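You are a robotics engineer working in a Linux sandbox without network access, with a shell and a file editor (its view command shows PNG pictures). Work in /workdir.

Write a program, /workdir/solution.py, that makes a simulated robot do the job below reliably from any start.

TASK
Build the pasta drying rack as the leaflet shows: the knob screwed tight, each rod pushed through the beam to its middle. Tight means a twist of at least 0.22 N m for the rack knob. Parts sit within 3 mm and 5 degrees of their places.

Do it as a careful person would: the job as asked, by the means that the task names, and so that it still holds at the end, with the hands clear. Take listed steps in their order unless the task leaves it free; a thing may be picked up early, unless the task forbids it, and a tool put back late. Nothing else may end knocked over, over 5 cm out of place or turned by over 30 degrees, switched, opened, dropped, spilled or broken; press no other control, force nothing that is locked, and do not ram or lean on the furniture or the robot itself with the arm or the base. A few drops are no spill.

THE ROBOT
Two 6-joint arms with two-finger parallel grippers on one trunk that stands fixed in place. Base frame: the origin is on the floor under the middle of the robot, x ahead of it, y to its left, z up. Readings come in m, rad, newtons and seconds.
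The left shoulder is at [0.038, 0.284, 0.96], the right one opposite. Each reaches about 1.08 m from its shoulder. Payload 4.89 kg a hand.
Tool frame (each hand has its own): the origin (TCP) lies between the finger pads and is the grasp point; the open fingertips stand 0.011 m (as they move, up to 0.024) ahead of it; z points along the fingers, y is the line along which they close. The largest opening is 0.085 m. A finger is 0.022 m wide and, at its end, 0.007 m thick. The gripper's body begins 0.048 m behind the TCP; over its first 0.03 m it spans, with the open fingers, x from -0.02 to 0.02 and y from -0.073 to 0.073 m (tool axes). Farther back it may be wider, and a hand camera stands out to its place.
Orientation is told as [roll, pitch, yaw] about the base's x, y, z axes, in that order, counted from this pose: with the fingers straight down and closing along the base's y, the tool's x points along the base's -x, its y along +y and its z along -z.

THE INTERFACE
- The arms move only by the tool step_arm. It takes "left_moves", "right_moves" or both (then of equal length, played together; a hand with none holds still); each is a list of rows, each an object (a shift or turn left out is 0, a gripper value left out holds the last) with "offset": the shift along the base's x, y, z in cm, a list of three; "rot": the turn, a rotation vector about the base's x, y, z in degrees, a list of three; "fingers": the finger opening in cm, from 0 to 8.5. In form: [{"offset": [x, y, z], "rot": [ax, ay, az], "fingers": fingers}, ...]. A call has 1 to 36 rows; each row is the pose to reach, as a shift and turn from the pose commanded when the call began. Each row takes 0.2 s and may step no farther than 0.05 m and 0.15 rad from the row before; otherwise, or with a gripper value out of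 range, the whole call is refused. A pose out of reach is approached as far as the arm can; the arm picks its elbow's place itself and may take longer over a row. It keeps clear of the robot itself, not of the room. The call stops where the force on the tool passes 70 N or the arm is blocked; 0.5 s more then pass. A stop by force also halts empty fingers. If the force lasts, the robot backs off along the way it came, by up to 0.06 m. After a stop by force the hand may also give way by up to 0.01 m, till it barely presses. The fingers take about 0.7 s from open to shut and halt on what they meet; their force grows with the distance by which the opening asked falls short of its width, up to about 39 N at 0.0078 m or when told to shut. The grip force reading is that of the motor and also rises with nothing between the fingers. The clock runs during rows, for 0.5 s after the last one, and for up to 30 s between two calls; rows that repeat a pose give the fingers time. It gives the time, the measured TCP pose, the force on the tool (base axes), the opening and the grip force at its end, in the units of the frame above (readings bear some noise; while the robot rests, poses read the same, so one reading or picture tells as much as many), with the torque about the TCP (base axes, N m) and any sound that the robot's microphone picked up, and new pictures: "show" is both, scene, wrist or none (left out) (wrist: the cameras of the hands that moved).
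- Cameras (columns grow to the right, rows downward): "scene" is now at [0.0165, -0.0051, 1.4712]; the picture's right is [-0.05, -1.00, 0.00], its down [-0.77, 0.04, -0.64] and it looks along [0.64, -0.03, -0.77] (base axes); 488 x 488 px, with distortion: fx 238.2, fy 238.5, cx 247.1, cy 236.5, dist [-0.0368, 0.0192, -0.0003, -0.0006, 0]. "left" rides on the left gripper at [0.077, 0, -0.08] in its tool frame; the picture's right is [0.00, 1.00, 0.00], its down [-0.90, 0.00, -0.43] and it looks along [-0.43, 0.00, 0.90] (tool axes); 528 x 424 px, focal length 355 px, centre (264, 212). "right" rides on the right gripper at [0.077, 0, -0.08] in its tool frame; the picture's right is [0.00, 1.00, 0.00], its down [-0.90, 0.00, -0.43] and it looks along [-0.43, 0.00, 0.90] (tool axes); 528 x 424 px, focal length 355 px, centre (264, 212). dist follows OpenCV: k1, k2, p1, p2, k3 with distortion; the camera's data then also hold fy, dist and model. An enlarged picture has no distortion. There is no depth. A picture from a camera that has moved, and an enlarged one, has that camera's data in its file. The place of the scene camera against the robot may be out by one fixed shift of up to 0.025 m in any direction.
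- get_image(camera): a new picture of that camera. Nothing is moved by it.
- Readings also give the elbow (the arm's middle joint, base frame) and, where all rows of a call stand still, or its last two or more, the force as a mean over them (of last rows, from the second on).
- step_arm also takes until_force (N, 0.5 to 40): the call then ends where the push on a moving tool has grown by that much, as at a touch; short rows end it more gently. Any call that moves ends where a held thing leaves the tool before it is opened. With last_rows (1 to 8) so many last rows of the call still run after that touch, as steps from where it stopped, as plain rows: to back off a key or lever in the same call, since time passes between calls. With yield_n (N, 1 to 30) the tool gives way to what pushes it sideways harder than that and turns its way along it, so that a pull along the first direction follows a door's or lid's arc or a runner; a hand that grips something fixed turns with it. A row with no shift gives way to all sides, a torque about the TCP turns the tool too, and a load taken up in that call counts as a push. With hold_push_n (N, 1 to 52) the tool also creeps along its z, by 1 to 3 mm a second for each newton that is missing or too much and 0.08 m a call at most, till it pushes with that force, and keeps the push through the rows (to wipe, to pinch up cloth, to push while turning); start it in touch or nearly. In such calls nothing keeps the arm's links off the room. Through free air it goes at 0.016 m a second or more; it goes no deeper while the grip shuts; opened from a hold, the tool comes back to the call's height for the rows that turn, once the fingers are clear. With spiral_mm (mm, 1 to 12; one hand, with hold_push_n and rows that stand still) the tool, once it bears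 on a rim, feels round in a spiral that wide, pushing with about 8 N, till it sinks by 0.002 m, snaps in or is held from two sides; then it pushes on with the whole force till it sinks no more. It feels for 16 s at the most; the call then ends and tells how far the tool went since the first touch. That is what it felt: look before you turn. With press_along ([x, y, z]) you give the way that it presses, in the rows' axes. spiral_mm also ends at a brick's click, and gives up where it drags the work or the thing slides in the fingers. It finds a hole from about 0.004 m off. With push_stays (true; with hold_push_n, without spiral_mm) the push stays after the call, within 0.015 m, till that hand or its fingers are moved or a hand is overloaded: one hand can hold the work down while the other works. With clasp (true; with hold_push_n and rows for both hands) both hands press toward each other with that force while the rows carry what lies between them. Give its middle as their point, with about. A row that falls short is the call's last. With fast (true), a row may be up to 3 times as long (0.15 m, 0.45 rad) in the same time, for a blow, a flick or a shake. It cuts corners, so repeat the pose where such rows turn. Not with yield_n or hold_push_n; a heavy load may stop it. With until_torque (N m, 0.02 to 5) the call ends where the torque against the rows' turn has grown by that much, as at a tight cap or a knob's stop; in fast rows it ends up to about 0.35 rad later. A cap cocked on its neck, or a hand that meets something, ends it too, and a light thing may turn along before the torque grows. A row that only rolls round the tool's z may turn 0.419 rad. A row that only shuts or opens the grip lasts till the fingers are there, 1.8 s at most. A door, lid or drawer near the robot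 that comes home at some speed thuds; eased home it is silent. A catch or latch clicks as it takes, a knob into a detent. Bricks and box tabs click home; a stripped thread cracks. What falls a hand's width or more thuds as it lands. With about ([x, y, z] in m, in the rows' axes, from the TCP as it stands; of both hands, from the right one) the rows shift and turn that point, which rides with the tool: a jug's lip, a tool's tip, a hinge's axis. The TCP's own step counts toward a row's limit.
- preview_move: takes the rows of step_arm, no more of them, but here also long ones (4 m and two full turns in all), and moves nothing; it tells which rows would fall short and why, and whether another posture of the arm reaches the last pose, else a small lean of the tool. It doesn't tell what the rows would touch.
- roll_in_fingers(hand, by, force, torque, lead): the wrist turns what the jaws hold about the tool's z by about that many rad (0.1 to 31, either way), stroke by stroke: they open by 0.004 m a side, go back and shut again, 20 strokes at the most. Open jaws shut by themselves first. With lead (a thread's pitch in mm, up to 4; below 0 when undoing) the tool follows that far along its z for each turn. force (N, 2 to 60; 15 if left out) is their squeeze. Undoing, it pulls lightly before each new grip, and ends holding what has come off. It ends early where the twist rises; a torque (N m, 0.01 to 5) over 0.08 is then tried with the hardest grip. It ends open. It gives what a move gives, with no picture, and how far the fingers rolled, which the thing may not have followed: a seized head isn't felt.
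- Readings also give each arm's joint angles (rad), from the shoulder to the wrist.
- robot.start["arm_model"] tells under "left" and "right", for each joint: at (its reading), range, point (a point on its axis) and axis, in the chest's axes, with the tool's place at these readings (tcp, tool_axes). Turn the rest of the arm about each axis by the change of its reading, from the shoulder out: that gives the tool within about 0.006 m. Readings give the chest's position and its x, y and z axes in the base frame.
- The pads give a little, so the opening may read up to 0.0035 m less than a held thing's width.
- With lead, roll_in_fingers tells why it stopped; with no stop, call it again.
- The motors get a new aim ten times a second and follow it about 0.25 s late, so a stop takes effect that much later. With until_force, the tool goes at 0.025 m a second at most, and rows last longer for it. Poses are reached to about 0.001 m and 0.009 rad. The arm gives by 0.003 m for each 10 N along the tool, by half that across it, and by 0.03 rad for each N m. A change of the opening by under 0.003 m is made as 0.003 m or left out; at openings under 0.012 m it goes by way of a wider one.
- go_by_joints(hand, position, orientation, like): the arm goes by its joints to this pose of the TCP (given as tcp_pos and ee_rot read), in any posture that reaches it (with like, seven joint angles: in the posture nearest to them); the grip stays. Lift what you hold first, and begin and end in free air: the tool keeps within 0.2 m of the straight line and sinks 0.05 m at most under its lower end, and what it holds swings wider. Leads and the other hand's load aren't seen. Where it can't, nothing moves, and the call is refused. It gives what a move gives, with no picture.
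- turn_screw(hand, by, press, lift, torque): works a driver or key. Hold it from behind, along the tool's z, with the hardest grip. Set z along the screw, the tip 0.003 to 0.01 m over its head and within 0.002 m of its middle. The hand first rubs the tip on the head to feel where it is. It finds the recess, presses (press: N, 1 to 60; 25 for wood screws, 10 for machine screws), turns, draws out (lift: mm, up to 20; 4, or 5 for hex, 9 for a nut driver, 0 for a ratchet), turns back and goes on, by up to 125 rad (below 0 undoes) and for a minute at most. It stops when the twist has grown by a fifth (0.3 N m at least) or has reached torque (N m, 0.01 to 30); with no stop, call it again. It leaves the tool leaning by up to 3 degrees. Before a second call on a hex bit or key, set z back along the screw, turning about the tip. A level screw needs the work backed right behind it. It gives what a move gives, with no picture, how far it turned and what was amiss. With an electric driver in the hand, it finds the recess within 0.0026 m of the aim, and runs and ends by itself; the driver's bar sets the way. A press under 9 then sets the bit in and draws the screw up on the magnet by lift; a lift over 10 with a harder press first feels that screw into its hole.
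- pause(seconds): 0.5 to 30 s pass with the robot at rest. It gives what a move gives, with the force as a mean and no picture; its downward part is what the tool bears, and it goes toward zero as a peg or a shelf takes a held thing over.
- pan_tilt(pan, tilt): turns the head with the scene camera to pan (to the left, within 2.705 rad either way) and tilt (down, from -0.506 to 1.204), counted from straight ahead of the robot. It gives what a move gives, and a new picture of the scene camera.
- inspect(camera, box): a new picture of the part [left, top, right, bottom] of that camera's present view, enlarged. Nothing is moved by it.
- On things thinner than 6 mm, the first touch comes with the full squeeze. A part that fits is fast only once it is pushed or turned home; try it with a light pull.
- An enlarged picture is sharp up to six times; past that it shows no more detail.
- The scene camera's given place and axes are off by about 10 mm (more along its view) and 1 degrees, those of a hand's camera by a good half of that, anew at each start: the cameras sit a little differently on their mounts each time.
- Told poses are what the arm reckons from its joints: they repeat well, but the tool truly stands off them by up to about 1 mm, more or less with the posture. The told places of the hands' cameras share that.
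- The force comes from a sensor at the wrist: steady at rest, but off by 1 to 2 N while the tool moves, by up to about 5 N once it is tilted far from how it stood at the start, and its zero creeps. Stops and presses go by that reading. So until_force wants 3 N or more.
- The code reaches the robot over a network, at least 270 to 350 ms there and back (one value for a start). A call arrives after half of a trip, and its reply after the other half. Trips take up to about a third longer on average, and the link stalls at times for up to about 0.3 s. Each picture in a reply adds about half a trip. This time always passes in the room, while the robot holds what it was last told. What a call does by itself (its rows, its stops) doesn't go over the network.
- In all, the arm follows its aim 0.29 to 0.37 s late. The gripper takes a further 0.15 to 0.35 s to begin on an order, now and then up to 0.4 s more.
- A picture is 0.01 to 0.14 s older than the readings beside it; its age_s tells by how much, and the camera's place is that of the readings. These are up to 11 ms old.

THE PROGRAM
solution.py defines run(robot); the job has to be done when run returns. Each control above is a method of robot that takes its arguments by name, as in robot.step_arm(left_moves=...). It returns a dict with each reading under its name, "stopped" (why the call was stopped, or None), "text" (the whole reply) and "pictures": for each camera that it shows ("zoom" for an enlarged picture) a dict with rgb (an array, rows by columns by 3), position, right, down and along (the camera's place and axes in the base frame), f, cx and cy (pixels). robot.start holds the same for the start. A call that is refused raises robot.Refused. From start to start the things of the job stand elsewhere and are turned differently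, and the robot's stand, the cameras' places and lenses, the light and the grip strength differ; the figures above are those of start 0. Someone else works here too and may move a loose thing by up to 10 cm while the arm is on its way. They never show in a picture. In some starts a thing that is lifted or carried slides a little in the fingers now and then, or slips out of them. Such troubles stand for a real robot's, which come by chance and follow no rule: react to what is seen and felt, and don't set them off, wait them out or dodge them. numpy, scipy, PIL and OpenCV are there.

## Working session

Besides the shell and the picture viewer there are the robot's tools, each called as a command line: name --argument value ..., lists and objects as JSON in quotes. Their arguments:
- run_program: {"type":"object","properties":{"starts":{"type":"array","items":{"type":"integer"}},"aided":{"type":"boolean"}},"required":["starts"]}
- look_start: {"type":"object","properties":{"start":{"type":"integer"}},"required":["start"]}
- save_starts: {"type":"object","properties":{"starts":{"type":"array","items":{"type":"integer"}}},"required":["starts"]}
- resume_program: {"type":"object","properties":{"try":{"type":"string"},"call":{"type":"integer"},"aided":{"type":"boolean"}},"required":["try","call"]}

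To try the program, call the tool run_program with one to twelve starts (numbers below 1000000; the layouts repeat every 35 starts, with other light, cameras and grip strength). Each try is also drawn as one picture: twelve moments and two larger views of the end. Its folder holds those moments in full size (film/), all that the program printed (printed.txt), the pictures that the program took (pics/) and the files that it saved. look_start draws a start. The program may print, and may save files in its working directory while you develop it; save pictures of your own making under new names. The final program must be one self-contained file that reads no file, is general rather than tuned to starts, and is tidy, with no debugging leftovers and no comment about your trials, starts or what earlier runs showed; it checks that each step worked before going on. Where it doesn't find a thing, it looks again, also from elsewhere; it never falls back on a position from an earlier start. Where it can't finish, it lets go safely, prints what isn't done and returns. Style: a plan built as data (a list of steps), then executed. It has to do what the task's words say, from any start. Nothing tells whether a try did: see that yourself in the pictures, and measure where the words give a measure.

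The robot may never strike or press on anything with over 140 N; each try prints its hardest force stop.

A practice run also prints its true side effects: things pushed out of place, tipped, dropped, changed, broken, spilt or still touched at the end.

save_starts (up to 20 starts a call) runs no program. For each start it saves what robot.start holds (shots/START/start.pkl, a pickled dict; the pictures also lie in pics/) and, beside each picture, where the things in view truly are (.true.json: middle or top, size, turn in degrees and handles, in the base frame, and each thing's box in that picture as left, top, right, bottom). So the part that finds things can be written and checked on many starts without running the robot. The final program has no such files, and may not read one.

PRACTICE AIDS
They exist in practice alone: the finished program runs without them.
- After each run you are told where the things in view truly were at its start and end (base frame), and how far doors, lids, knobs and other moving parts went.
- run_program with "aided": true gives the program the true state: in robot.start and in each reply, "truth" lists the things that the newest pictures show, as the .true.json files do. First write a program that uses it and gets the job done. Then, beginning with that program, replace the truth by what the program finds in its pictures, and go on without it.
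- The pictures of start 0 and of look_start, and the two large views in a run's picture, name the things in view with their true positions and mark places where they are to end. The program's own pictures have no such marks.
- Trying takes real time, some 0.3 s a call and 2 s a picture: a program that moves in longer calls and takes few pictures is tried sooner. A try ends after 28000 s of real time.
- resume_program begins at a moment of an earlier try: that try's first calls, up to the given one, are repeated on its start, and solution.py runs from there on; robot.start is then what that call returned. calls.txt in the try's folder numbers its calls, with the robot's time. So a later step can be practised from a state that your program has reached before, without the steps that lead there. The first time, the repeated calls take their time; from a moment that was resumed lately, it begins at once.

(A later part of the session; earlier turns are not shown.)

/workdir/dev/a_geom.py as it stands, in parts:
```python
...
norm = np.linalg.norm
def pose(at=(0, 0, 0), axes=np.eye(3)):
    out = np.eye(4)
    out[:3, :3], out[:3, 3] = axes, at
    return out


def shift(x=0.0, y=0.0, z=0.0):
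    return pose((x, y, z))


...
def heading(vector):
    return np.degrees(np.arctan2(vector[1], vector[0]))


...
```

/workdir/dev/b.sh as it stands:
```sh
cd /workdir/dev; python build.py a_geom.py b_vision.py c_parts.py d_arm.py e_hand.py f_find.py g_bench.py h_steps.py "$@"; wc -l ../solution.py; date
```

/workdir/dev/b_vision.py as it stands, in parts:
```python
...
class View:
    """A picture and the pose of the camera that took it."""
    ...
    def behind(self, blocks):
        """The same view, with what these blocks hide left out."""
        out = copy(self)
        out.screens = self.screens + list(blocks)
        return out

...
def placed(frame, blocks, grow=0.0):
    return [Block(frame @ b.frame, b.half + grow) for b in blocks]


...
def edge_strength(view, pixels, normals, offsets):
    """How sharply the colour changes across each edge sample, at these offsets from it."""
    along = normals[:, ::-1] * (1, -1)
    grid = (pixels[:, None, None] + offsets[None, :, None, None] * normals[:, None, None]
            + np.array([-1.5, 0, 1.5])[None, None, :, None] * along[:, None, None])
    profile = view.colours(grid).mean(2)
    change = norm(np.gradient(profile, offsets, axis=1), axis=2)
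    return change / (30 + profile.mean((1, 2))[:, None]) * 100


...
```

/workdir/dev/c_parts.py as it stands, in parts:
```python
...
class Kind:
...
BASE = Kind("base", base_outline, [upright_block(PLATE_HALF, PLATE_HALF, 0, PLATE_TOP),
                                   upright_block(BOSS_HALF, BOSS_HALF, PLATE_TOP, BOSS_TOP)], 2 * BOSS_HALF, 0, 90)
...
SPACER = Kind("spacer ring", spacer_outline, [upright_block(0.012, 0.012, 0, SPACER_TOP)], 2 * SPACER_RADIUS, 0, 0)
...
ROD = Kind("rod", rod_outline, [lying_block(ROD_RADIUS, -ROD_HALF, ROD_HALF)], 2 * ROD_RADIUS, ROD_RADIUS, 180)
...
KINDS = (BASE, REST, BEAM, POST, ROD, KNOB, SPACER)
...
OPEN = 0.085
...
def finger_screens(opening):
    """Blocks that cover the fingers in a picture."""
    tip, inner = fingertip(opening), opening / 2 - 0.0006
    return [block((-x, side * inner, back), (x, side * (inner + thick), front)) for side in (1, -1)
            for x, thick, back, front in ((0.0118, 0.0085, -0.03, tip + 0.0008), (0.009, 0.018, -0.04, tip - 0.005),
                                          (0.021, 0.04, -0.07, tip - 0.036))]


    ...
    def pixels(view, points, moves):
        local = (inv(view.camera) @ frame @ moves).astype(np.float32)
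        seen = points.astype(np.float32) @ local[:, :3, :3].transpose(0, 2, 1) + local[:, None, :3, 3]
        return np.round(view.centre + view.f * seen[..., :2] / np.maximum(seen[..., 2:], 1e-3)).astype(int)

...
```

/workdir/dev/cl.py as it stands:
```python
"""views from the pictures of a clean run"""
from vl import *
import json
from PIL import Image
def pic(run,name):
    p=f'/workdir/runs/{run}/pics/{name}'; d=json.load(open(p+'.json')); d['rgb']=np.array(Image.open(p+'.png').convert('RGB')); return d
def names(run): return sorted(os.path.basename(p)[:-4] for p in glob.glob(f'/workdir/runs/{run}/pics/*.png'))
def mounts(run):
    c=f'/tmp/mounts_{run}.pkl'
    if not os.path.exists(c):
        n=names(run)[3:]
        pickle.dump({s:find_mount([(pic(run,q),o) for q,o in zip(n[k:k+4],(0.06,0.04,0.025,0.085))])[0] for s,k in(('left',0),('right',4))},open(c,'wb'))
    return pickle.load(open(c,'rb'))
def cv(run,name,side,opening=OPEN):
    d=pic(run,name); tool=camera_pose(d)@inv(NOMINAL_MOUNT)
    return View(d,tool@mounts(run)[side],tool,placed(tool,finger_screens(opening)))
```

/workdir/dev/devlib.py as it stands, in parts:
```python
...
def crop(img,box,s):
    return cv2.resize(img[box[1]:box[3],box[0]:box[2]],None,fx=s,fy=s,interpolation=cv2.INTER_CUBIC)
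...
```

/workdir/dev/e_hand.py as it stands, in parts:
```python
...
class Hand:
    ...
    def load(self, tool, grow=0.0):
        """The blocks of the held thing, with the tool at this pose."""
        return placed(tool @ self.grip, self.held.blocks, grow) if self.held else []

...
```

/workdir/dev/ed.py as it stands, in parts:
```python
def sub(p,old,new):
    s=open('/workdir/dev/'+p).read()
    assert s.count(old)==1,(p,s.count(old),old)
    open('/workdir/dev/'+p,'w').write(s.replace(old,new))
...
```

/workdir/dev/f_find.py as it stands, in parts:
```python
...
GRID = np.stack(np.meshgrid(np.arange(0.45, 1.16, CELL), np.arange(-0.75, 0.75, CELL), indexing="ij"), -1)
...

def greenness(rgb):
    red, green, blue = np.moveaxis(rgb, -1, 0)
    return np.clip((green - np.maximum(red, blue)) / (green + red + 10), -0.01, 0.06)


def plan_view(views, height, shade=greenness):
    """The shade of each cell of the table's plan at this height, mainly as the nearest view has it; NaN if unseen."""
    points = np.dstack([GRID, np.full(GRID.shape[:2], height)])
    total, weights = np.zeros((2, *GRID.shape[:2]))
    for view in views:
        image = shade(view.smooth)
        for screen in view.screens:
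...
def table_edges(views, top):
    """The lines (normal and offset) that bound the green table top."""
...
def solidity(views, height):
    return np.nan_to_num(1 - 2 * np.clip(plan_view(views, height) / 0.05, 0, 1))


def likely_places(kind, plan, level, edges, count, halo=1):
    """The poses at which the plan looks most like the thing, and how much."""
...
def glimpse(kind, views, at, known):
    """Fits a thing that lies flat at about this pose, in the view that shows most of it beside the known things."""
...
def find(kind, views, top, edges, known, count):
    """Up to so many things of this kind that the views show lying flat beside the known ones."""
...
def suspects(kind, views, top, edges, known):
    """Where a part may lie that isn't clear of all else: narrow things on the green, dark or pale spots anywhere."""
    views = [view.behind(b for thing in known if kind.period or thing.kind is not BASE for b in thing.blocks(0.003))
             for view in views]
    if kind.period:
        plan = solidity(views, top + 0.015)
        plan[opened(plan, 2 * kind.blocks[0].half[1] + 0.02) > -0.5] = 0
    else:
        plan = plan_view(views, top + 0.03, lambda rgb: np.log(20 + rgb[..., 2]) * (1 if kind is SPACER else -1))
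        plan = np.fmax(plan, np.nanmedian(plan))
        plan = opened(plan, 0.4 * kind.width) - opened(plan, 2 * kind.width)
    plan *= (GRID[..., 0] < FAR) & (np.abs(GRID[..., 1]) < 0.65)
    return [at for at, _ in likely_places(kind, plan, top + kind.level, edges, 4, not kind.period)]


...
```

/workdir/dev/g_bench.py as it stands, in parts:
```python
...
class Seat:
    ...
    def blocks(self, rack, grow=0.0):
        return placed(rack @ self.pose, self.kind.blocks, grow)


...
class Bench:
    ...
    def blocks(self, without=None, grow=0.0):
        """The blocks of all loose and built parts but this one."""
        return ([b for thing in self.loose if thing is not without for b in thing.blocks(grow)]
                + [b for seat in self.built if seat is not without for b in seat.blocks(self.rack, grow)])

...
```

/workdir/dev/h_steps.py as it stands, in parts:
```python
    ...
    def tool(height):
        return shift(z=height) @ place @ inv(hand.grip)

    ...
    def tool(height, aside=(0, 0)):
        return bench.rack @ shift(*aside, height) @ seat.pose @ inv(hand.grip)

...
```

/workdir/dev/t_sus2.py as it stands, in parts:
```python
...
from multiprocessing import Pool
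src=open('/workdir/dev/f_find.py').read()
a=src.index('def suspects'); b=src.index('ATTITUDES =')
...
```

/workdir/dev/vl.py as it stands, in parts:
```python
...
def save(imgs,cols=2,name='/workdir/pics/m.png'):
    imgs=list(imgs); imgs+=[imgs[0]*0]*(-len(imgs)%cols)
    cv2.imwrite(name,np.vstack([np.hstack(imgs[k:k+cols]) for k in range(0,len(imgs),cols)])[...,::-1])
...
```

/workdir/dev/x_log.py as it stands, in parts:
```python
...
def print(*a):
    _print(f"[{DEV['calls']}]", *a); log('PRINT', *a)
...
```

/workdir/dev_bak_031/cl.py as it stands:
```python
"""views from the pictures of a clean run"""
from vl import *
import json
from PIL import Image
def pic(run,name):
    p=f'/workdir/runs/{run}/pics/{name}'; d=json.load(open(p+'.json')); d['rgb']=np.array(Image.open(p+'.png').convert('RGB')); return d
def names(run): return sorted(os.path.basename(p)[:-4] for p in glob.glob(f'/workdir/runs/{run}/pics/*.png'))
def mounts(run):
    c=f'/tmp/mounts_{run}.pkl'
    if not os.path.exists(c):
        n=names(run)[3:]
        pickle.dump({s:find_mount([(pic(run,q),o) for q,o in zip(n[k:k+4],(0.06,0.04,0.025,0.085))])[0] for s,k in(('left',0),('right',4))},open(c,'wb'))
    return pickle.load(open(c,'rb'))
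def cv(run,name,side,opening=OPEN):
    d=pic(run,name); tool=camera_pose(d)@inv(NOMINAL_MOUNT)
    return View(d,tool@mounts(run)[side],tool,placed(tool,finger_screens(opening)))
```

```bash
cd /workdir/dev; export OMP_NUM_THREADS=1 OPENBLAS_NUM_THREADS=1; cat > t_sun.py <<'E'
from cl import *
run='032_start132'; print(names(run))
top=0.74
vs=[cv(run,n,n[4:]) for n in ('028_right','032_left','035_left')]
edges=table_edges(vs,top)
known=[]
for kind in KINDS:
    ts=find(kind,vs,top,edges,known,6 if kind is ROD else 1)
    if kind is BASE: top=ts[0].pose[2,3]
    known+=ts; print(kind.name,[(t.pose[:3,3],round(heading(t.pose[:,0]))) for t in ts])
kind=SPACER
screens=[b for t in known for b in t.blocks(0.005)]
plan=solidity([v.behind(screens) for v in vs], top+kind.blocks[0].frame[2,3]+0.7*kind.blocks[0].half[2])
for at,l in likely_places(kind,plan,top,edges,4): print(at[:3,3],l,glimpse(kind,vs,at,known)[1:])
print('true',glimpse(kind,vs,shift(0.864,0.311,top),known))
print([s[:3,3] for s in suspects(kind,vs,top,edges,known)])
v=vs[1]; p=v.pixels(np.array([0.864,0.311,top+0.02])).round().astype(int); print(p)
print(v.rgb[p[1],p[0]-16:p[0]+17].astype(int))
g=np.nan_to_num(plan_view(vs,top+0.01))
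cv2.imwrite('/workdir/pics/m.png',cv2.resize(np.vstack([(g+0.01)/0.07*255,(plan+1)*127]).astype(np.uint8),None,fx=2.5,fy=2.5))
pickle.dump((top,edges,[(t.kind.name,t.pose) for t in known]),open('/tmp/sun.pkl','wb'))
E
time python t_sun.py
```

```text
['000_left', '000_right', '000_scene', '005_left', '008_zoom', '010_zoom', '013_left', '018_right', '021_zoom', '023_zoom', '026_right', '028_right', '032_left', '035_left', '038_zoom', '040_zoom', '044_zoom', '050_zoom', '054_zoom', '057_zoom', '061_zoom', '067_zoom', '070_left', '072_left', '076_right', '078_right', '081_zoom', '083_zoom', '086_zoom', '088_zoom', '091_zoom', '093_zoom', '096_zoom', '098_zoom', '101_right', '104_left', '107_left', '112_zoom', '117_zoom', '122_zoom', '124_zoom', '128_zoom', '130_zoom', '136_zoom', '138_zoom', '142_zoom', '146_zoom', '149_left', '151_left', '154_right', '156_right', '159_zoom', '161_zoom', '163_zoom', '165_zoom', '168_zoom', '170_zoom', '174_zoom', '177_zoom', '180_right', '184_left', '186_left', '188_zoom', '190_zoom', '192_zoom', '195_zoom', '198_zoom', '200_zoom', '203_zoom', '205_zoom', '208_left', '210_left', '214_right', '216_right', '218_zoom', '220_zoom', '224_zoom', '228_zoom', '233_zoom', '235_zoom', '237_zoom', '239_zoom', '243_zoom', '246_zoom', '249_right', '252_left', '254_left', '256_zoom', '259_zoom', '262_zoom', '266_zoom', '271_zoom', '273_zoom', '275_zoom', '277_zoom', '280_left', '283_left', '286_right', '288_right', '290_zoom', '292_zoom', '294_zoom', '296_zoom', '299_zoom', '301_zoom', '303_zoom', '305_zoom', '307_right', '310_left', '312_left', '314_zoom', '317_zoom', '319_zoom', '321_zoom', '324_zoom', '328_zoom', '333_zoom', '337_zoom', '339_left', '341_left', '344_right', '347_right', '349_zoom', '351_zoom', '353_zoom', '355_zoom', '357_zoom', '359_zoom',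 '361_zoom', '363_zoom', '365_right', '369_left', '371_left', '373_zoom', '375_zoom', '377_zoom', '379_zoom', '382_zoom', '387_zoom', '391_zoom', '393_zoom', '396_left', '398_left', '401_right', '403_right', '406_zoom', '408_zoom', '411_zoom', '415_zoom', '419_zoom', '421_zoom', '424_zoom', '426_zoom', '428_zoom', '430_zoom']
base [(array([ 0.884, -0.068,  0.738]), 74)]
rod rest [(array([ 0.862, -0.357,  0.738]), 110)]
beam [(array([0.854, 0.189, 0.738]), 178)]
post [(array([0.966, 0.106, 0.75 ]), 178)]
rod [(array([ 0.808, -0.378,  0.755]), 110), (array([ 0.846, -0.365,  0.755]), 110), (array([ 0.922, -0.337,  0.755]), 110), (array([ 0.884, -0.351,  0.755]), 110), (array([ 0.771, -0.392,  0.755]), 110), (array([ 0.959, -0.323,  0.755]), 110)]
knob [(array([0.744, 0.331, 0.738]), 0)]
spacer ring []
[1.02  0.414 0.738] 0.543316 (np.float32(0.24061193), np.float64(0.24923564458571706), 112)
[ 1.128 -0.144  0.738] 0.5089828 (np.float32(0.17788546), np.float64(0.15023560042794018), 114)
[1.02  0.513 0.738] 0.4497473 (np.float32(0.1778642), np.float64(0.18445708560440496), 93)
[0.828 0.324 0.738] 0.42142427 (np.float32(0.09929845), np.float64(0.08161993947358213), 93)
true Fit(pose=array([[1.   , 0.   , 0.   , 0.862],
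       [0.   , 1.   , 0.   , 0.31 ],
       [0.   , 0.   , 1.   , 0.738],
       [0.   , 0.   , 0.   , 1.   ]]), support=np.float32(0.5403683), weakest=np.float64(0.5367736930400547), count=86)
[array([1.008, 0.195, 0.738]), array([0.951, 0.135, 0.738]), array([1.008, 0.171, 0.738]), array([1.008, 0.513, 0.738])]
[253 188]
[[227 254 255]
 [226 255 255]
 [225 255 255]
 [224 255 255]
 [224 254 254]
 [224 254 255]
 [225 253 254]
 [229 253 253]
 [239 255 255]
 [244 255 255]
 [247 254 255]
 [249 255 255]
 [249 255 255]
 [248 255 255]
 [249 255 255]
 [249 255 255]
 [247 255 255]
 [248 255 255]
 [249 255 255]
 [249 255 255]
 [248 254 255]
 [247 255 255]
 [246 255 255]
 [241 255 255]
 [231 254 254]
 [228 254 254]
 [228 255 255]
 [229 255 255]
 [228 255 255]
 [227 254 254]
 [227 254 253]
 [228 255 255]
 [229 255 254]]
real	0m4.844s
user	0m4.657s
sys	0m0.130s
```

View /workdir/pics/m.png

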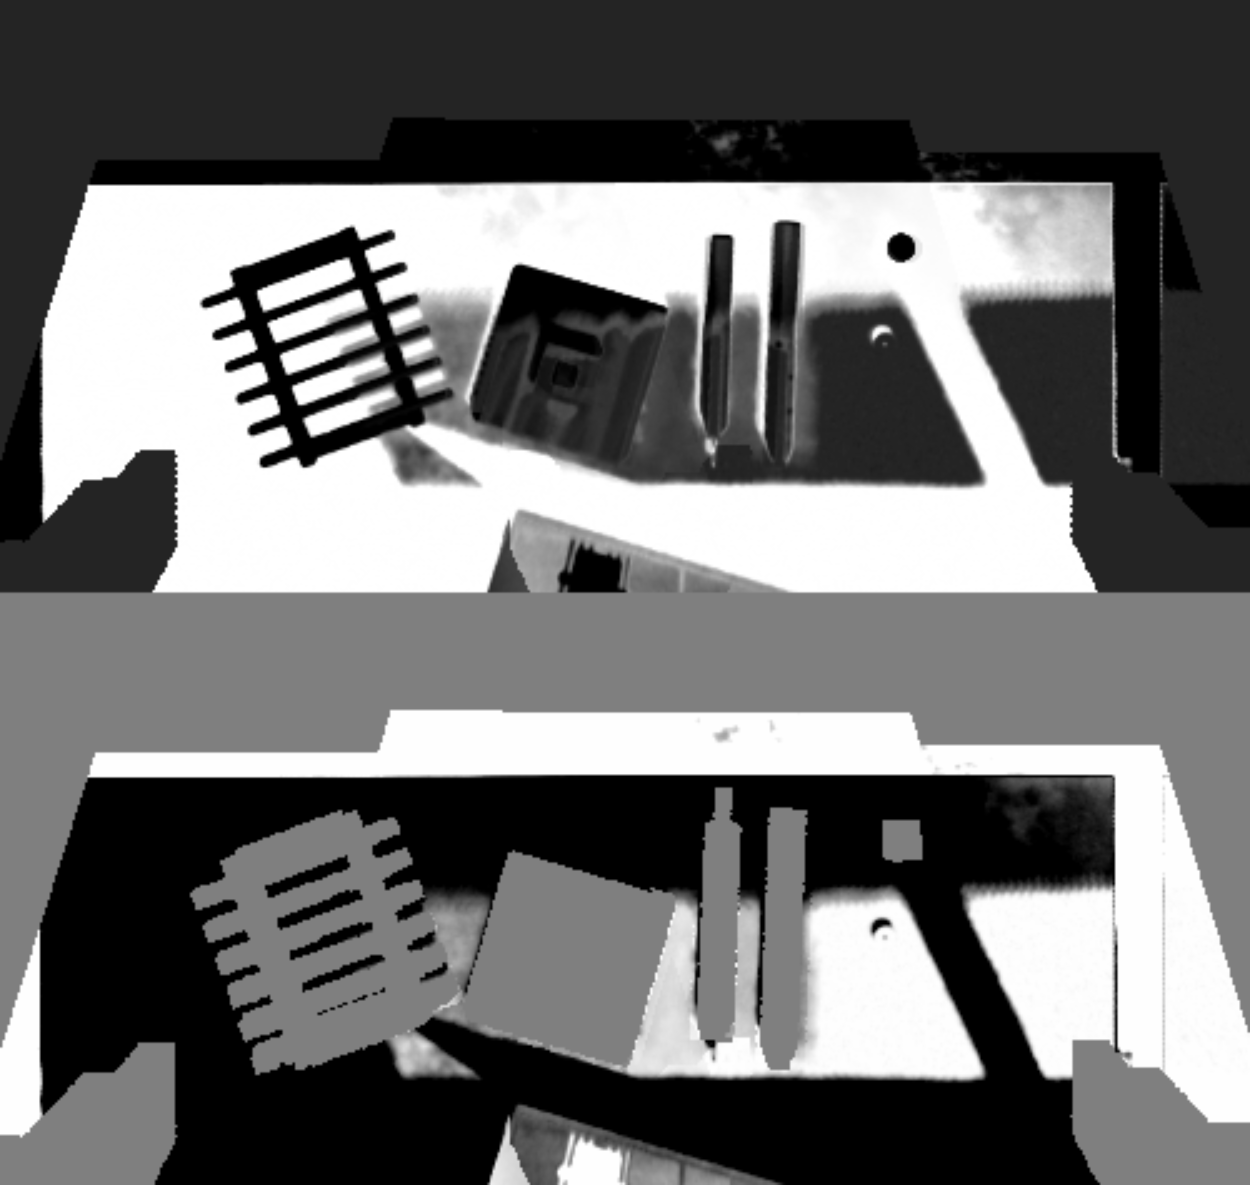

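save_starts --starts '[200,201,202,203,204,205,206,207,208,209,210,211,212,213,214,215,216,217,218,219]'

```text
shots/200: start.pkl, pics/000_scene.true.json, pics/000_right.true.json, pics/000_left.true.json
shots/201: start.pkl, pics/000_scene.true.json, pics/000_right.true.json, pics/000_left.true.json
shots/202: start.pkl, pics/000_scene.true.json, pics/000_right.true.json, pics/000_left.true.json
shots/203: start.pkl, pics/000_scene.true.json, pics/000_right.true.json, pics/000_left.true.json
shots/204: start.pkl, pics/000_scene.true.json, pics/000_right.true.json, pics/000_left.true.json
shots/205: start.pkl, pics/000_scene.true.json, pics/000_right.true.json, pics/000_left.true.json
shots/206: start.pkl, pics/000_scene.true.json, pics/000_right.true.json, pics/000_left.true.json
shots/207: start.pkl, pics/000_scene.true.json, pics/000_right.true.json, pics/000_left.true.json
shots/208: start.pkl, pics/000_scene.true.json, pics/000_right.true.json, pics/000_left.true.json
shots/209: start.pkl, pics/000_scene.true.json, pics/000_right.true.json, pics/000_left.true.json
shots/210: start.pkl, pics/000_scene.true.json, pics/000_right.true.json, pics/000_left.true.json
shots/211: start.pkl, pics/000_scene.true.json, pics/000_right.true.json, pics/000_left.true.json
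shots/212: start.pkl, pics/000_scene.true.json, pics/000_right.true.json, pics/000_left.true.json
shots/213: start.pkl, pics/000_scene.true.json, pics/000_right.true.json, pics/000_left.true.json
shots/214: start.pkl, pics/000_scene.true.json, pics/000_right.true.json, pics/000_left.true.json
shots/215: start.pkl, pics/000_scene.true.json, pics/000_right.true.json, pics/000_left.true.json
shots/216: start.pkl, pics/000_scene.true.json, pics/000_right.true.json, pics/000_left.true.json
shots/217: start.pkl, pics/000_scene.true.json, pics/000_right.true.json, pics/000_left.true.json
shots/218: start.pkl, pics/000_scene.true.json, pics/000_right.true.json, pics/000_left.true.json
shots/219: start.pkl, pics/000_scene.true.json, pics/000_right.true.json, pics/000_left.true.json
```

```bash
cd /workdir; ls shots | tr '\n' ' '; echo; ls runs | wc -l; cat > dev/t_glare.py <<'E'
import glob,os,numpy as np
from PIL import Image
seen={}
for p in sorted(glob.glob('/workdir/runs/*/pics/000_left.png')+glob.glob('/workdir/shots/*/pics/*left.png')):
    n=p.split('/')[-3].split('start')[-1]
    if n in seen: continue
    r=[]
    for s in ('left','right'):
        a=np.array(Image.open(p.replace('left',s)).convert('RGB')).astype(int)[120:330]
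        r.append(np.mean((a[...,1]>243)&(a[...,1]-a[...,0]>4)))
    seen[n]=(max(r),p)
print(len(seen))
for n,(r,p) in sorted(seen.items(),key=lambda e:-e[1][0])[:16]: print(n,round(r,3),p)
E
python dev/t_glare.py
```

```text
0 1 10 11 12 13 14 15 16 17 18 19 2 200 201 202 203 204 205 206 207 208 209 210 211 212 213 214 215 216 217 218 219 3 4 5 6 7 8 9 
152
100
50 0.185 /workdir/runs/024_start50/pics/000_left.png
48 0.031 /workdir/runs/024_start48/pics/000_left.png
73 0.024 /workdir/runs/027_start73/pics/000_left.png
202 0.008 /workdir/shots/202/pics/000_left.png
215 0.004 /workdir/shots/215/pics/000_left.png
125 0.003 /workdir/runs/032_start125/pics/000_left.png
22 0.002 /workdir/runs/029_start22/pics/000_left.png
132 0.002 /workdir/runs/032_start132/pics/000_left.png
71 0.001 /workdir/runs/027_start71/pics/000_left.png
14 0.001 /workdir/runs/017_start14/pics/000_left.png
200 0.001 /workdir/shots/200/pics/000_left.png
127 0.0 /workdir/runs/032_start127/pics/000_left.png
201 0.0 /workdir/shots/201/pics/000_left.png
25 0.0 /workdir/runs/029_start25/pics/000_left.png
26 0.0 /workdir/runs/029_start26/pics/000_left.png
5 0.0 /workdir/runs/016_start5/pics/000_left.png
```

```bash
cd /workdir; cat > dev/t_glare.py <<'E'
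import glob,os,numpy as np,json
from PIL import Image, ImageDraw
seen={}
for p in sorted(glob.glob('/workdir/runs/*/pics/000_scene.png')+glob.glob('/workdir/shots/*/pics/*scene.png')):
    n=p.split('/')[-3].split('start')[-1]
    if n in seen: continue
    d=json.load(open(p[:-4]+'.json')); a=np.array(Image.open(p).convert('RGB')).astype(int)
    P=np.stack(np.meshgrid(np.arange(.72,1.0,.01),np.arange(-.5,.5,.01),[.74]),-1).reshape(-1,3)-d['position']
    u=(d['cx']+d['f']*(P@d['right'])/(P@d['along'])).astype(int).clip(0,487); v=(d['cy']+d['f']*(P@d['down'])/(P@d['along'])).astype(int).clip(0,487)
    c=a[v,u]; g=c[(c[:,1]>c[:,0]+4)]
    seen[n]=(np.percentile(g[:,1],92)/np.percentile(g[:,1],15),np.percentile(g[:,1],92),p)
print(len(seen))
top=sorted(seen.items(),key=lambda e:-e[1][1])[:20]
M=Image.new('RGB',(4*400,5*190))
for k,(n,(r,b,p)) in enumerate(top):
    print(n,round(r,2),b,p); i=Image.open(p).convert('RGB').crop((44,130,444,320)); ImageDraw.Draw(i).text((2,2),n,fill=(255,0,255)); M.paste(i,(k%4*400,k//4*190))
M.save('/workdir/pics/m.png')
E
python dev/t_glare.py; ls runs/024_start50 | head -20; ls runs/024_start50/pics | head -20
```

```text
100
18 1.89 248.0 /workdir/runs/007_start18/pics/000_scene.png
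50 2.11 241.0 /workdir/runs/024_start50/pics/000_scene.png
132 1.96 239.0 /workdir/runs/032_start132/pics/000_scene.png
214 1.95 236.0 /workdir/shots/214/pics/000_scene.png
2 2.2 233.0 /workdir/runs/016_start2/pics/000_scene.png
121 1.41 227.0 /workdir/runs/031_start121/pics/000_scene.png
211 1.77 226.0 /workdir/shots/211/pics/000_scene.png
107 1.76 225.0 /workdir/runs/031_start107/pics/000_scene.png
110 1.87 222.0 /workdir/runs/032_start110/pics/000_scene.png
89 2.85 214.0 /workdir/runs/027_start89/pics/000_scene.png
86 2.2 213.0 /workdir/runs/027_start86/pics/000_scene.png
45 1.59 211.0 /workdir/runs/024_start45/pics/000_scene.png
0 1.3 210.0 /workdir/runs/002_start0/pics/000_scene.png
47 1.87 209.0 /workdir/runs/024_start47/pics/000_scene.png
117 1.4 208.0 /workdir/runs/031_start117/pics/000_scene.png
109 1.46 205.0 /workdir/runs/031_start109/pics/000_scene.png
200 1.5 204.0 /workdir/shots/200/pics/000_scene.png
209 1.96 203.44000000000005 /workdir/shots/209/pics/000_scene.png
203 1.57 202.0 /workdir/shots/203/pics/000_scene.png
9 1.4 200.0 /workdir/runs/007_start9/pics/000_scene.png
calls.txt
ck000.pkl
ck010.pkl
ck020.pkl
ck027.pkl
ck031.pkl
ck046.pkl
ck062.pkl
ck070.pkl
ck071.pkl
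ck079.pkl
ck134.pkl
ck144.pkl
ck152.pkl
ck184.pkl
ck205.pkl
ck227.pkl
ck252.pkl
ck275.pkl
ck309.pkl
000_left.json
000_left.png
000_right.json
000_right.png
000_scene.json
000_scene.png
005_left.json
005_left.png
008_zoom.json
008_zoom.png
010_zoom.json
010_zoom.png
013_left.json
013_left.png
019_right.json
019_right.png
021_zoom.json
021_zoom.png
024_zoom.json
024_zoom.png
```

View /workdir/pics/m.png

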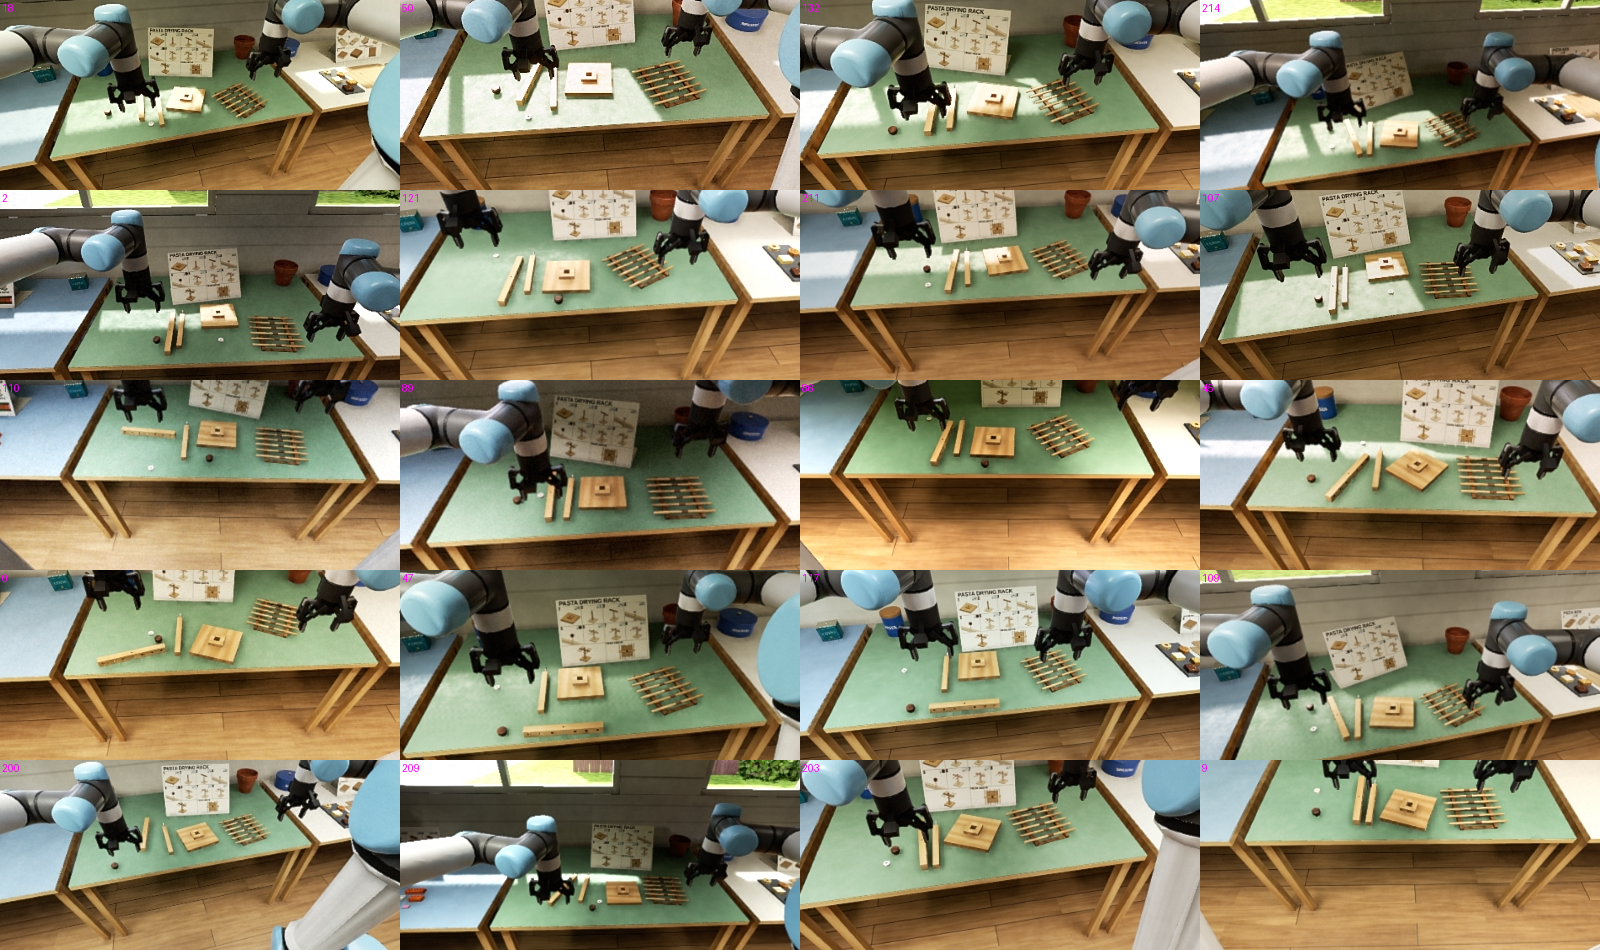

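```bash
cd /workdir/dev; export OMP_NUM_THREADS=1 OPENBLAS_NUM_THREADS=1; nproc; cp -r /workdir/dev /workdir/dev_bak_032 2>/dev/null; cat > t_first.py <<'E'
"""the first survey's views of every start that was run"""
from cl import *
out={}
for d in sorted(glob.glob('/workdir/runs/0[0-9][0-9]_start*'),reverse=True):
    run=d.split('/')[-1]; n=int(run.split('start')[1])
    if n in out or run<'012': continue
    try:
        vs=sorted(glob.glob(d+'/v*.pkl'))
        if vs:
            L=[load(p) for p in vs]
            views=[v for v,q in L if abs(v.tool[2,3]-1.14)<0.004 and v.tool[2,2]<-0.999 and v.f<400][:3]
        else:
            ns=[q for q in names(run)[11:] if 'zoom' not in q][:3]; views=[cv(run,q,q[4:]) for q in ns]
        ok=len(views)==3 and all(abs(v.tool[1,3]-y)<0.01 for v,y in zip(views,(-0.33,0.33,0.03)))
        if ok: out[n]=(run,[(v.rgb.astype(np.uint8),v.f,v.centre+0.5,v.camera,v.tool) for v in views])
        else: print(run,'no views')
    except Exception as e: print(run,repr(e))
pickle.dump(out,open('/workdir/first.pkl','wb')); print(len(out),sorted(out))
E
time python t_first.py
```

```text
1
028_start84 no views
017_start19 KeyError('png')
017_start18 KeyError('png')
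017_start17 KeyError('png')
017_start14 KeyError('png')
76 [0, 1, 2, 3, 4, 5, 6, 7, 8, 9, 10, 11, 12, 13, 15, 16, 20, 21, 22, 23, 24, 25, 26, 27, 28, 29, 30, 31, 32, 33, 34, 39, 40, 45, 46, 47, 48, 49, 50, 51, 52, 53, 54, 70, 71, 73, 76, 78, 81, 83, 84, 85, 86, 88, 89, 105, 106, 107, 108, 109, 110, 111, 112, 113, 114, 115, 117, 119, 121, 123, 125, 127, 129, 131, 132, 138]
real	0m46.746s
user	0m38.933s
sys	0m3.319s
```

```bash
cd /workdir/dev; export OMP_NUM_THREADS=1 OPENBLAS_NUM_THREADS=1; cat > t_first2.py <<'E'
from vl import *
D=pickle.load(open('/workdir/first.pkl','rb'))
def views_of(n): return [View(dict(rgb=r,f=f,cx=c[0],cy=c[1]),cam,tool,placed(tool,finger_screens(OPEN))) for r,f,c,cam,tool in D[n][1]]
def stock(vs):
    top=0.74; edges=table_edges(vs,top); known=[]; sc=[]
    for kind in KINDS:
        ts=find(kind,vs,top,edges,known,6 if kind is ROD else 1)
        if kind is BASE and ts: top=ts[0].pose[2,3]
        sc+=[glimpse(kind,vs,t.pose,known).support for t in ts]; known+=ts
    area=np.mean(np.max(GRID@edges[:,:2].T+edges[:,2],-1)<0)*0.71*1.5
    return [(t.kind.name,t.pose,s) for t,s in zip(known,sc)],top,edges,area
if __name__=='__main__':
    out={}
    for n in (map(int,sys.argv[2:]) if sys.argv[2:] else sorted(D)): out[n]=stock(views_of(n))
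    pickle.dump(out,open(f'/tmp/stock_{sys.argv[1]}.pkl','wb'))
E
(time python t_first2.py old) > /tmp/old.txt 2>&1 &
cat > t_gl2.py <<'E'
from t_first2 import *
sc={n:max(np.mean((r[...,1]>240)) for r,*_ in D[n][1]) for n in D}
top=sorted(sc,key=lambda n:-sc[n])[:6]; print([(n,round(sc[n],3)) for n in sorted(sc,key=lambda n:-sc[n])[:14]])
save([cv2.resize(r,None,fx=.75,fy=.75) for n in top[:4] for r,*_ in D[n][1]],3)
E
python t_gl2.py
```

```text
[(132, np.float64(0.246)), (25, np.float64(0.214)), (50, np.float64(0.157)), (107, np.float64(0.127)), (71, np.float64(0.126)), (33, np.float64(0.101)), (45, np.float64(0.069)), (4, np.float64(0.062)), (28, np.float64(0.06)), (88, np.float64(0.05)), (78, np.float64(0.048)), (127, np.float64(0.041)), (1, np.float64(0.034)), (125, np.float64(0.028))]
```

View /workdir/pics/m.png

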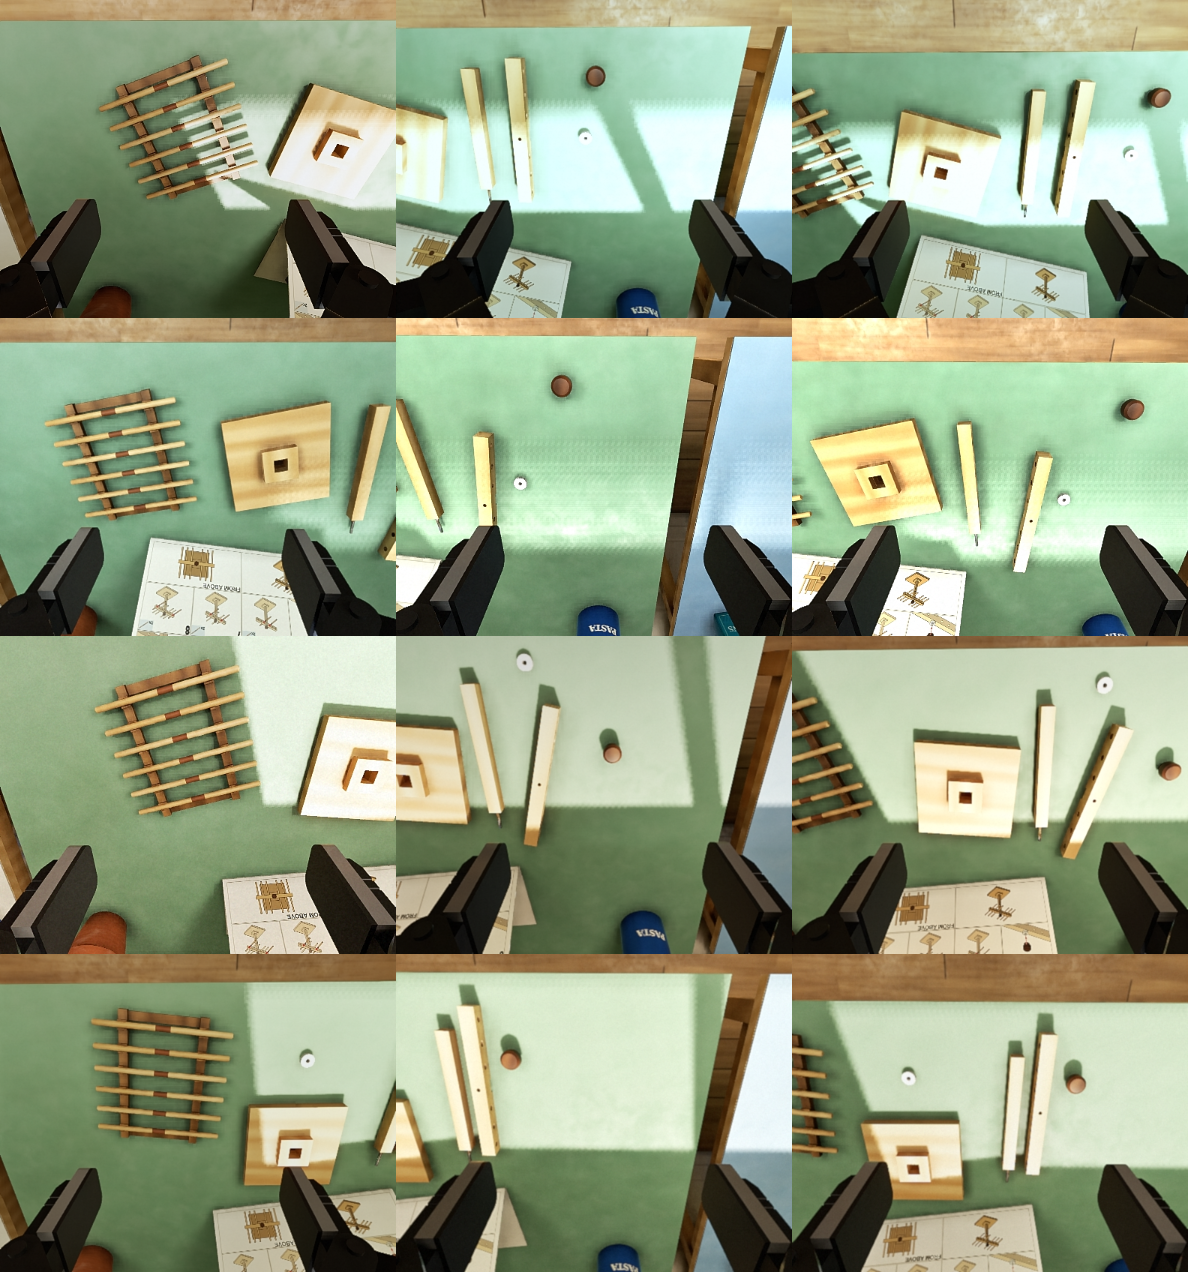

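```bash
cd /workdir/dev; export OMP_NUM_THREADS=1 OPENBLAS_NUM_THREADS=1; cat ed.py; sleep 5; cat > /tmp/e1.py <<'E'
import sys; sys.path.insert(0,'/workdir/dev')
from ed import *
sub('f_find.py','''def greenness(rgb):
    red, green, blue = np.moveaxis(rgb, -1, 0)
    return np.clip((green - np.maximum(red, blue)) / (green + red + 10), -0.01, 0.06)
''','''def greenness(rgb):
    """In glare, where green and blue run into the camera's limit, only red tells the table from what lies on it."""
    red, green, blue = np.moveaxis(rgb, -1, 0)
    glare = np.clip((green - 230) / 20, 0, 1)
    return np.clip((green - red - (1 - glare) * np.maximum(blue - red, 0)) / (green + red + 10), -0.01, 0.06)


def paleness(rgb):
    least = rgb.min(-1)
    return np.log((20 + least) / (275 - least))
''')
sub('f_find.py','''lambda rgb: np.log(20 + rgb[..., 2]) * (1 if kind is SPACER else -1))''','''paleness) * (1 if kind is SPACER else -1)''')
sub('b_vision.py','''    """How sharply the colour changes across each edge sample, at these offsets from it."""''','''    """How sharply the colour changes across each edge sample, at these offsets from it; glare flattens all changes."""''')
sub('b_vision.py','''    return change / (30 + profile.mean((1, 2))[:, None]) * 100''','''    level = profile.mean((1, 2))[:, None]
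    return change / (30 + np.minimum(level, 60 + 3 * (255 - level))) * 100''')
E
python /tmp/e1.py; cat > t_cmp.py <<'E'
from vl import *
A,B=(pickle.load(open(f'/tmp/stock_{k}.pkl','rb')) for k in sys.argv[1:3])
sa,sb={},{}
for n in B:
    (a,ta,ea,aa),(b,tb,eb,ab)=A[n],B[n]; notes=[]
    if abs(aa-ab)>0.004: notes.append(f'area {aa:.3f}->{ab:.3f}')
    if abs(ta-tb)>0.001: notes.append(f'top {ta:.4f}->{tb:.4f}')
    if len(a)!=12 or len(b)!=12: notes.append(f'count {len(a)}->{len(b)}')
    for k,p,s in b:
        c=[(norm((p-q)[:3,3]),s0) for k0,q,s0 in a if k0==k]
        d,s0=min(c) if c else (9,0)
        if k in('base','rod rest','beam','post','rod','knob','spacer ring') and d>0.002: notes.append(f'{k} moved {d*1000:.0f} s {s0:.2f}->{s:.2f}')
        sa.setdefault(k,[]).append(s0); sb.setdefault(k,[]).append(s)
    if notes: print(n,'; '.join(notes))
for k in sa: print(k,np.percentile(sa[k],[0,2,10,50]),np.percentile(sb[k],[0,2,10,50]))
E
wait; sleep 200; cat /tmp/old.txt; ls /tmp/stock_*
```

```text
def sub(p,old,new):
    s=open('/workdir/dev/'+p).read()
    assert s.count(old)==1,(p,s.count(old),old)
    open('/workdir/dev/'+p,'w').write(s.replace(old,new))
def between(p,a,b,new):
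    s=open('/workdir/dev/'+p).read()
    assert s.count(a)==1,(p,s.count(a),a)
    i=s.index(a); j=s.index(b,i+1) if b else len(s)
    open('/workdir/dev/'+p,'w').write(s[:i]+new+s[j:])ls: cannot access '/tmp/stock_*': No such file or directory
```

```bash
cd /workdir; cat runs/032_start138/printed.txt; ls runs/032_start138 runs/032_start138/film; wc -l runs/032_start138/calls.txt; ls runs/032_start138/pics | grep png | tr '\n' ' '; cat /tmp/old.txt
```

```text
lay the beam on the post: the beam isn't where it lay
lay the beam on the post: the beam slipped out of the fingers
set right what has fallen: the beam slipped out of the fingers
set right what has fallen: neither hand gets at the fallen beam
set right what has fallen: neither hand gets at the fallen beam
set right what has fallen: neither hand gets at the fallen beam
set right what has fallen: neither hand gets at the fallen beam
set right what has fallen: neither hand gets at the fallen beam
Not done: lay the beam on the post; put the spacer ring on the stud; screw the knob on; tighten the knob; push the first inner rod to its middle; push the second inner rod to its middle; push the first middle rod to its middle; push the second middle rod to its middle; push the first outer rod to its middle; push the second outer rod to its middle; check all rods; square the beam to the base; take the hands away
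runs/032_start138:
calls.txt
film
film.png
pics
printed.txt
solution.py

runs/032_start138/film:
00_0s.png
01_41s.png
02_70s.png
03_110s.png
04_137s.png
05_198s.png
06_247s.png
07_353s.png
08_449s.png
09_635s.png
10_750s.png
11_869s.png
304 runs/032_start138/calls.txt
000_left.png 000_right.png 000_scene.png 005_left.png 008_zoom.png 010_zoom.png 013_left.png 018_right.png 021_zoom.png 023_zoom.png 026_right.png 028_right.png 032_left.png 035_left.png 038_left.png 040_left.png 047_left.png 050_left.png 058_left.png 065_left.png 068_left.png 075_left.png 082_left.png 085_left.png 091_left.png 093_left.png 099_left.png 103_left.png 110_left.png 116_zoom.png 120_zoom.png 122_left.png 123_zoom.png 134_left.png 137_right.png 141_left.png 143_left.png 145_left.png 149_left.png 153_zoom.png 155_left.png 157_left.png 163_left.png 168_right.png 171_left.png 173_left.png 175_left.png 179_left.png 183_left.png 185_zoom.png 188_left.png 193_left.png 200_right.png 204_left.png 206_left.png 208_left.png 211_left.png 216_right.png 219_right.png 224_left.png 226_left.png 229_right.png 231_right.png 235_left.png 238_zoom.png 243_right.png 246_left.png 248_left.png 250_left.png 254_left.png 257_left.png 260_left.png 265_right.png 268_left.png 270_left.png 272_left.png 275_left.png 279_left.png 282_left.png 286_right.png 290_left.png 292_left.png 294_left.png 297_left.png 300_left.png 304_left.png 308_right.png 311_left.png 313_left.png 315_left.png 319_left.png 322_left.png 325_left.png 328_left.png 332_left.png 336_right.png 339_left.png 341_left.png 343_left.png 347_left.png 350_left.png 353_left.png 
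```

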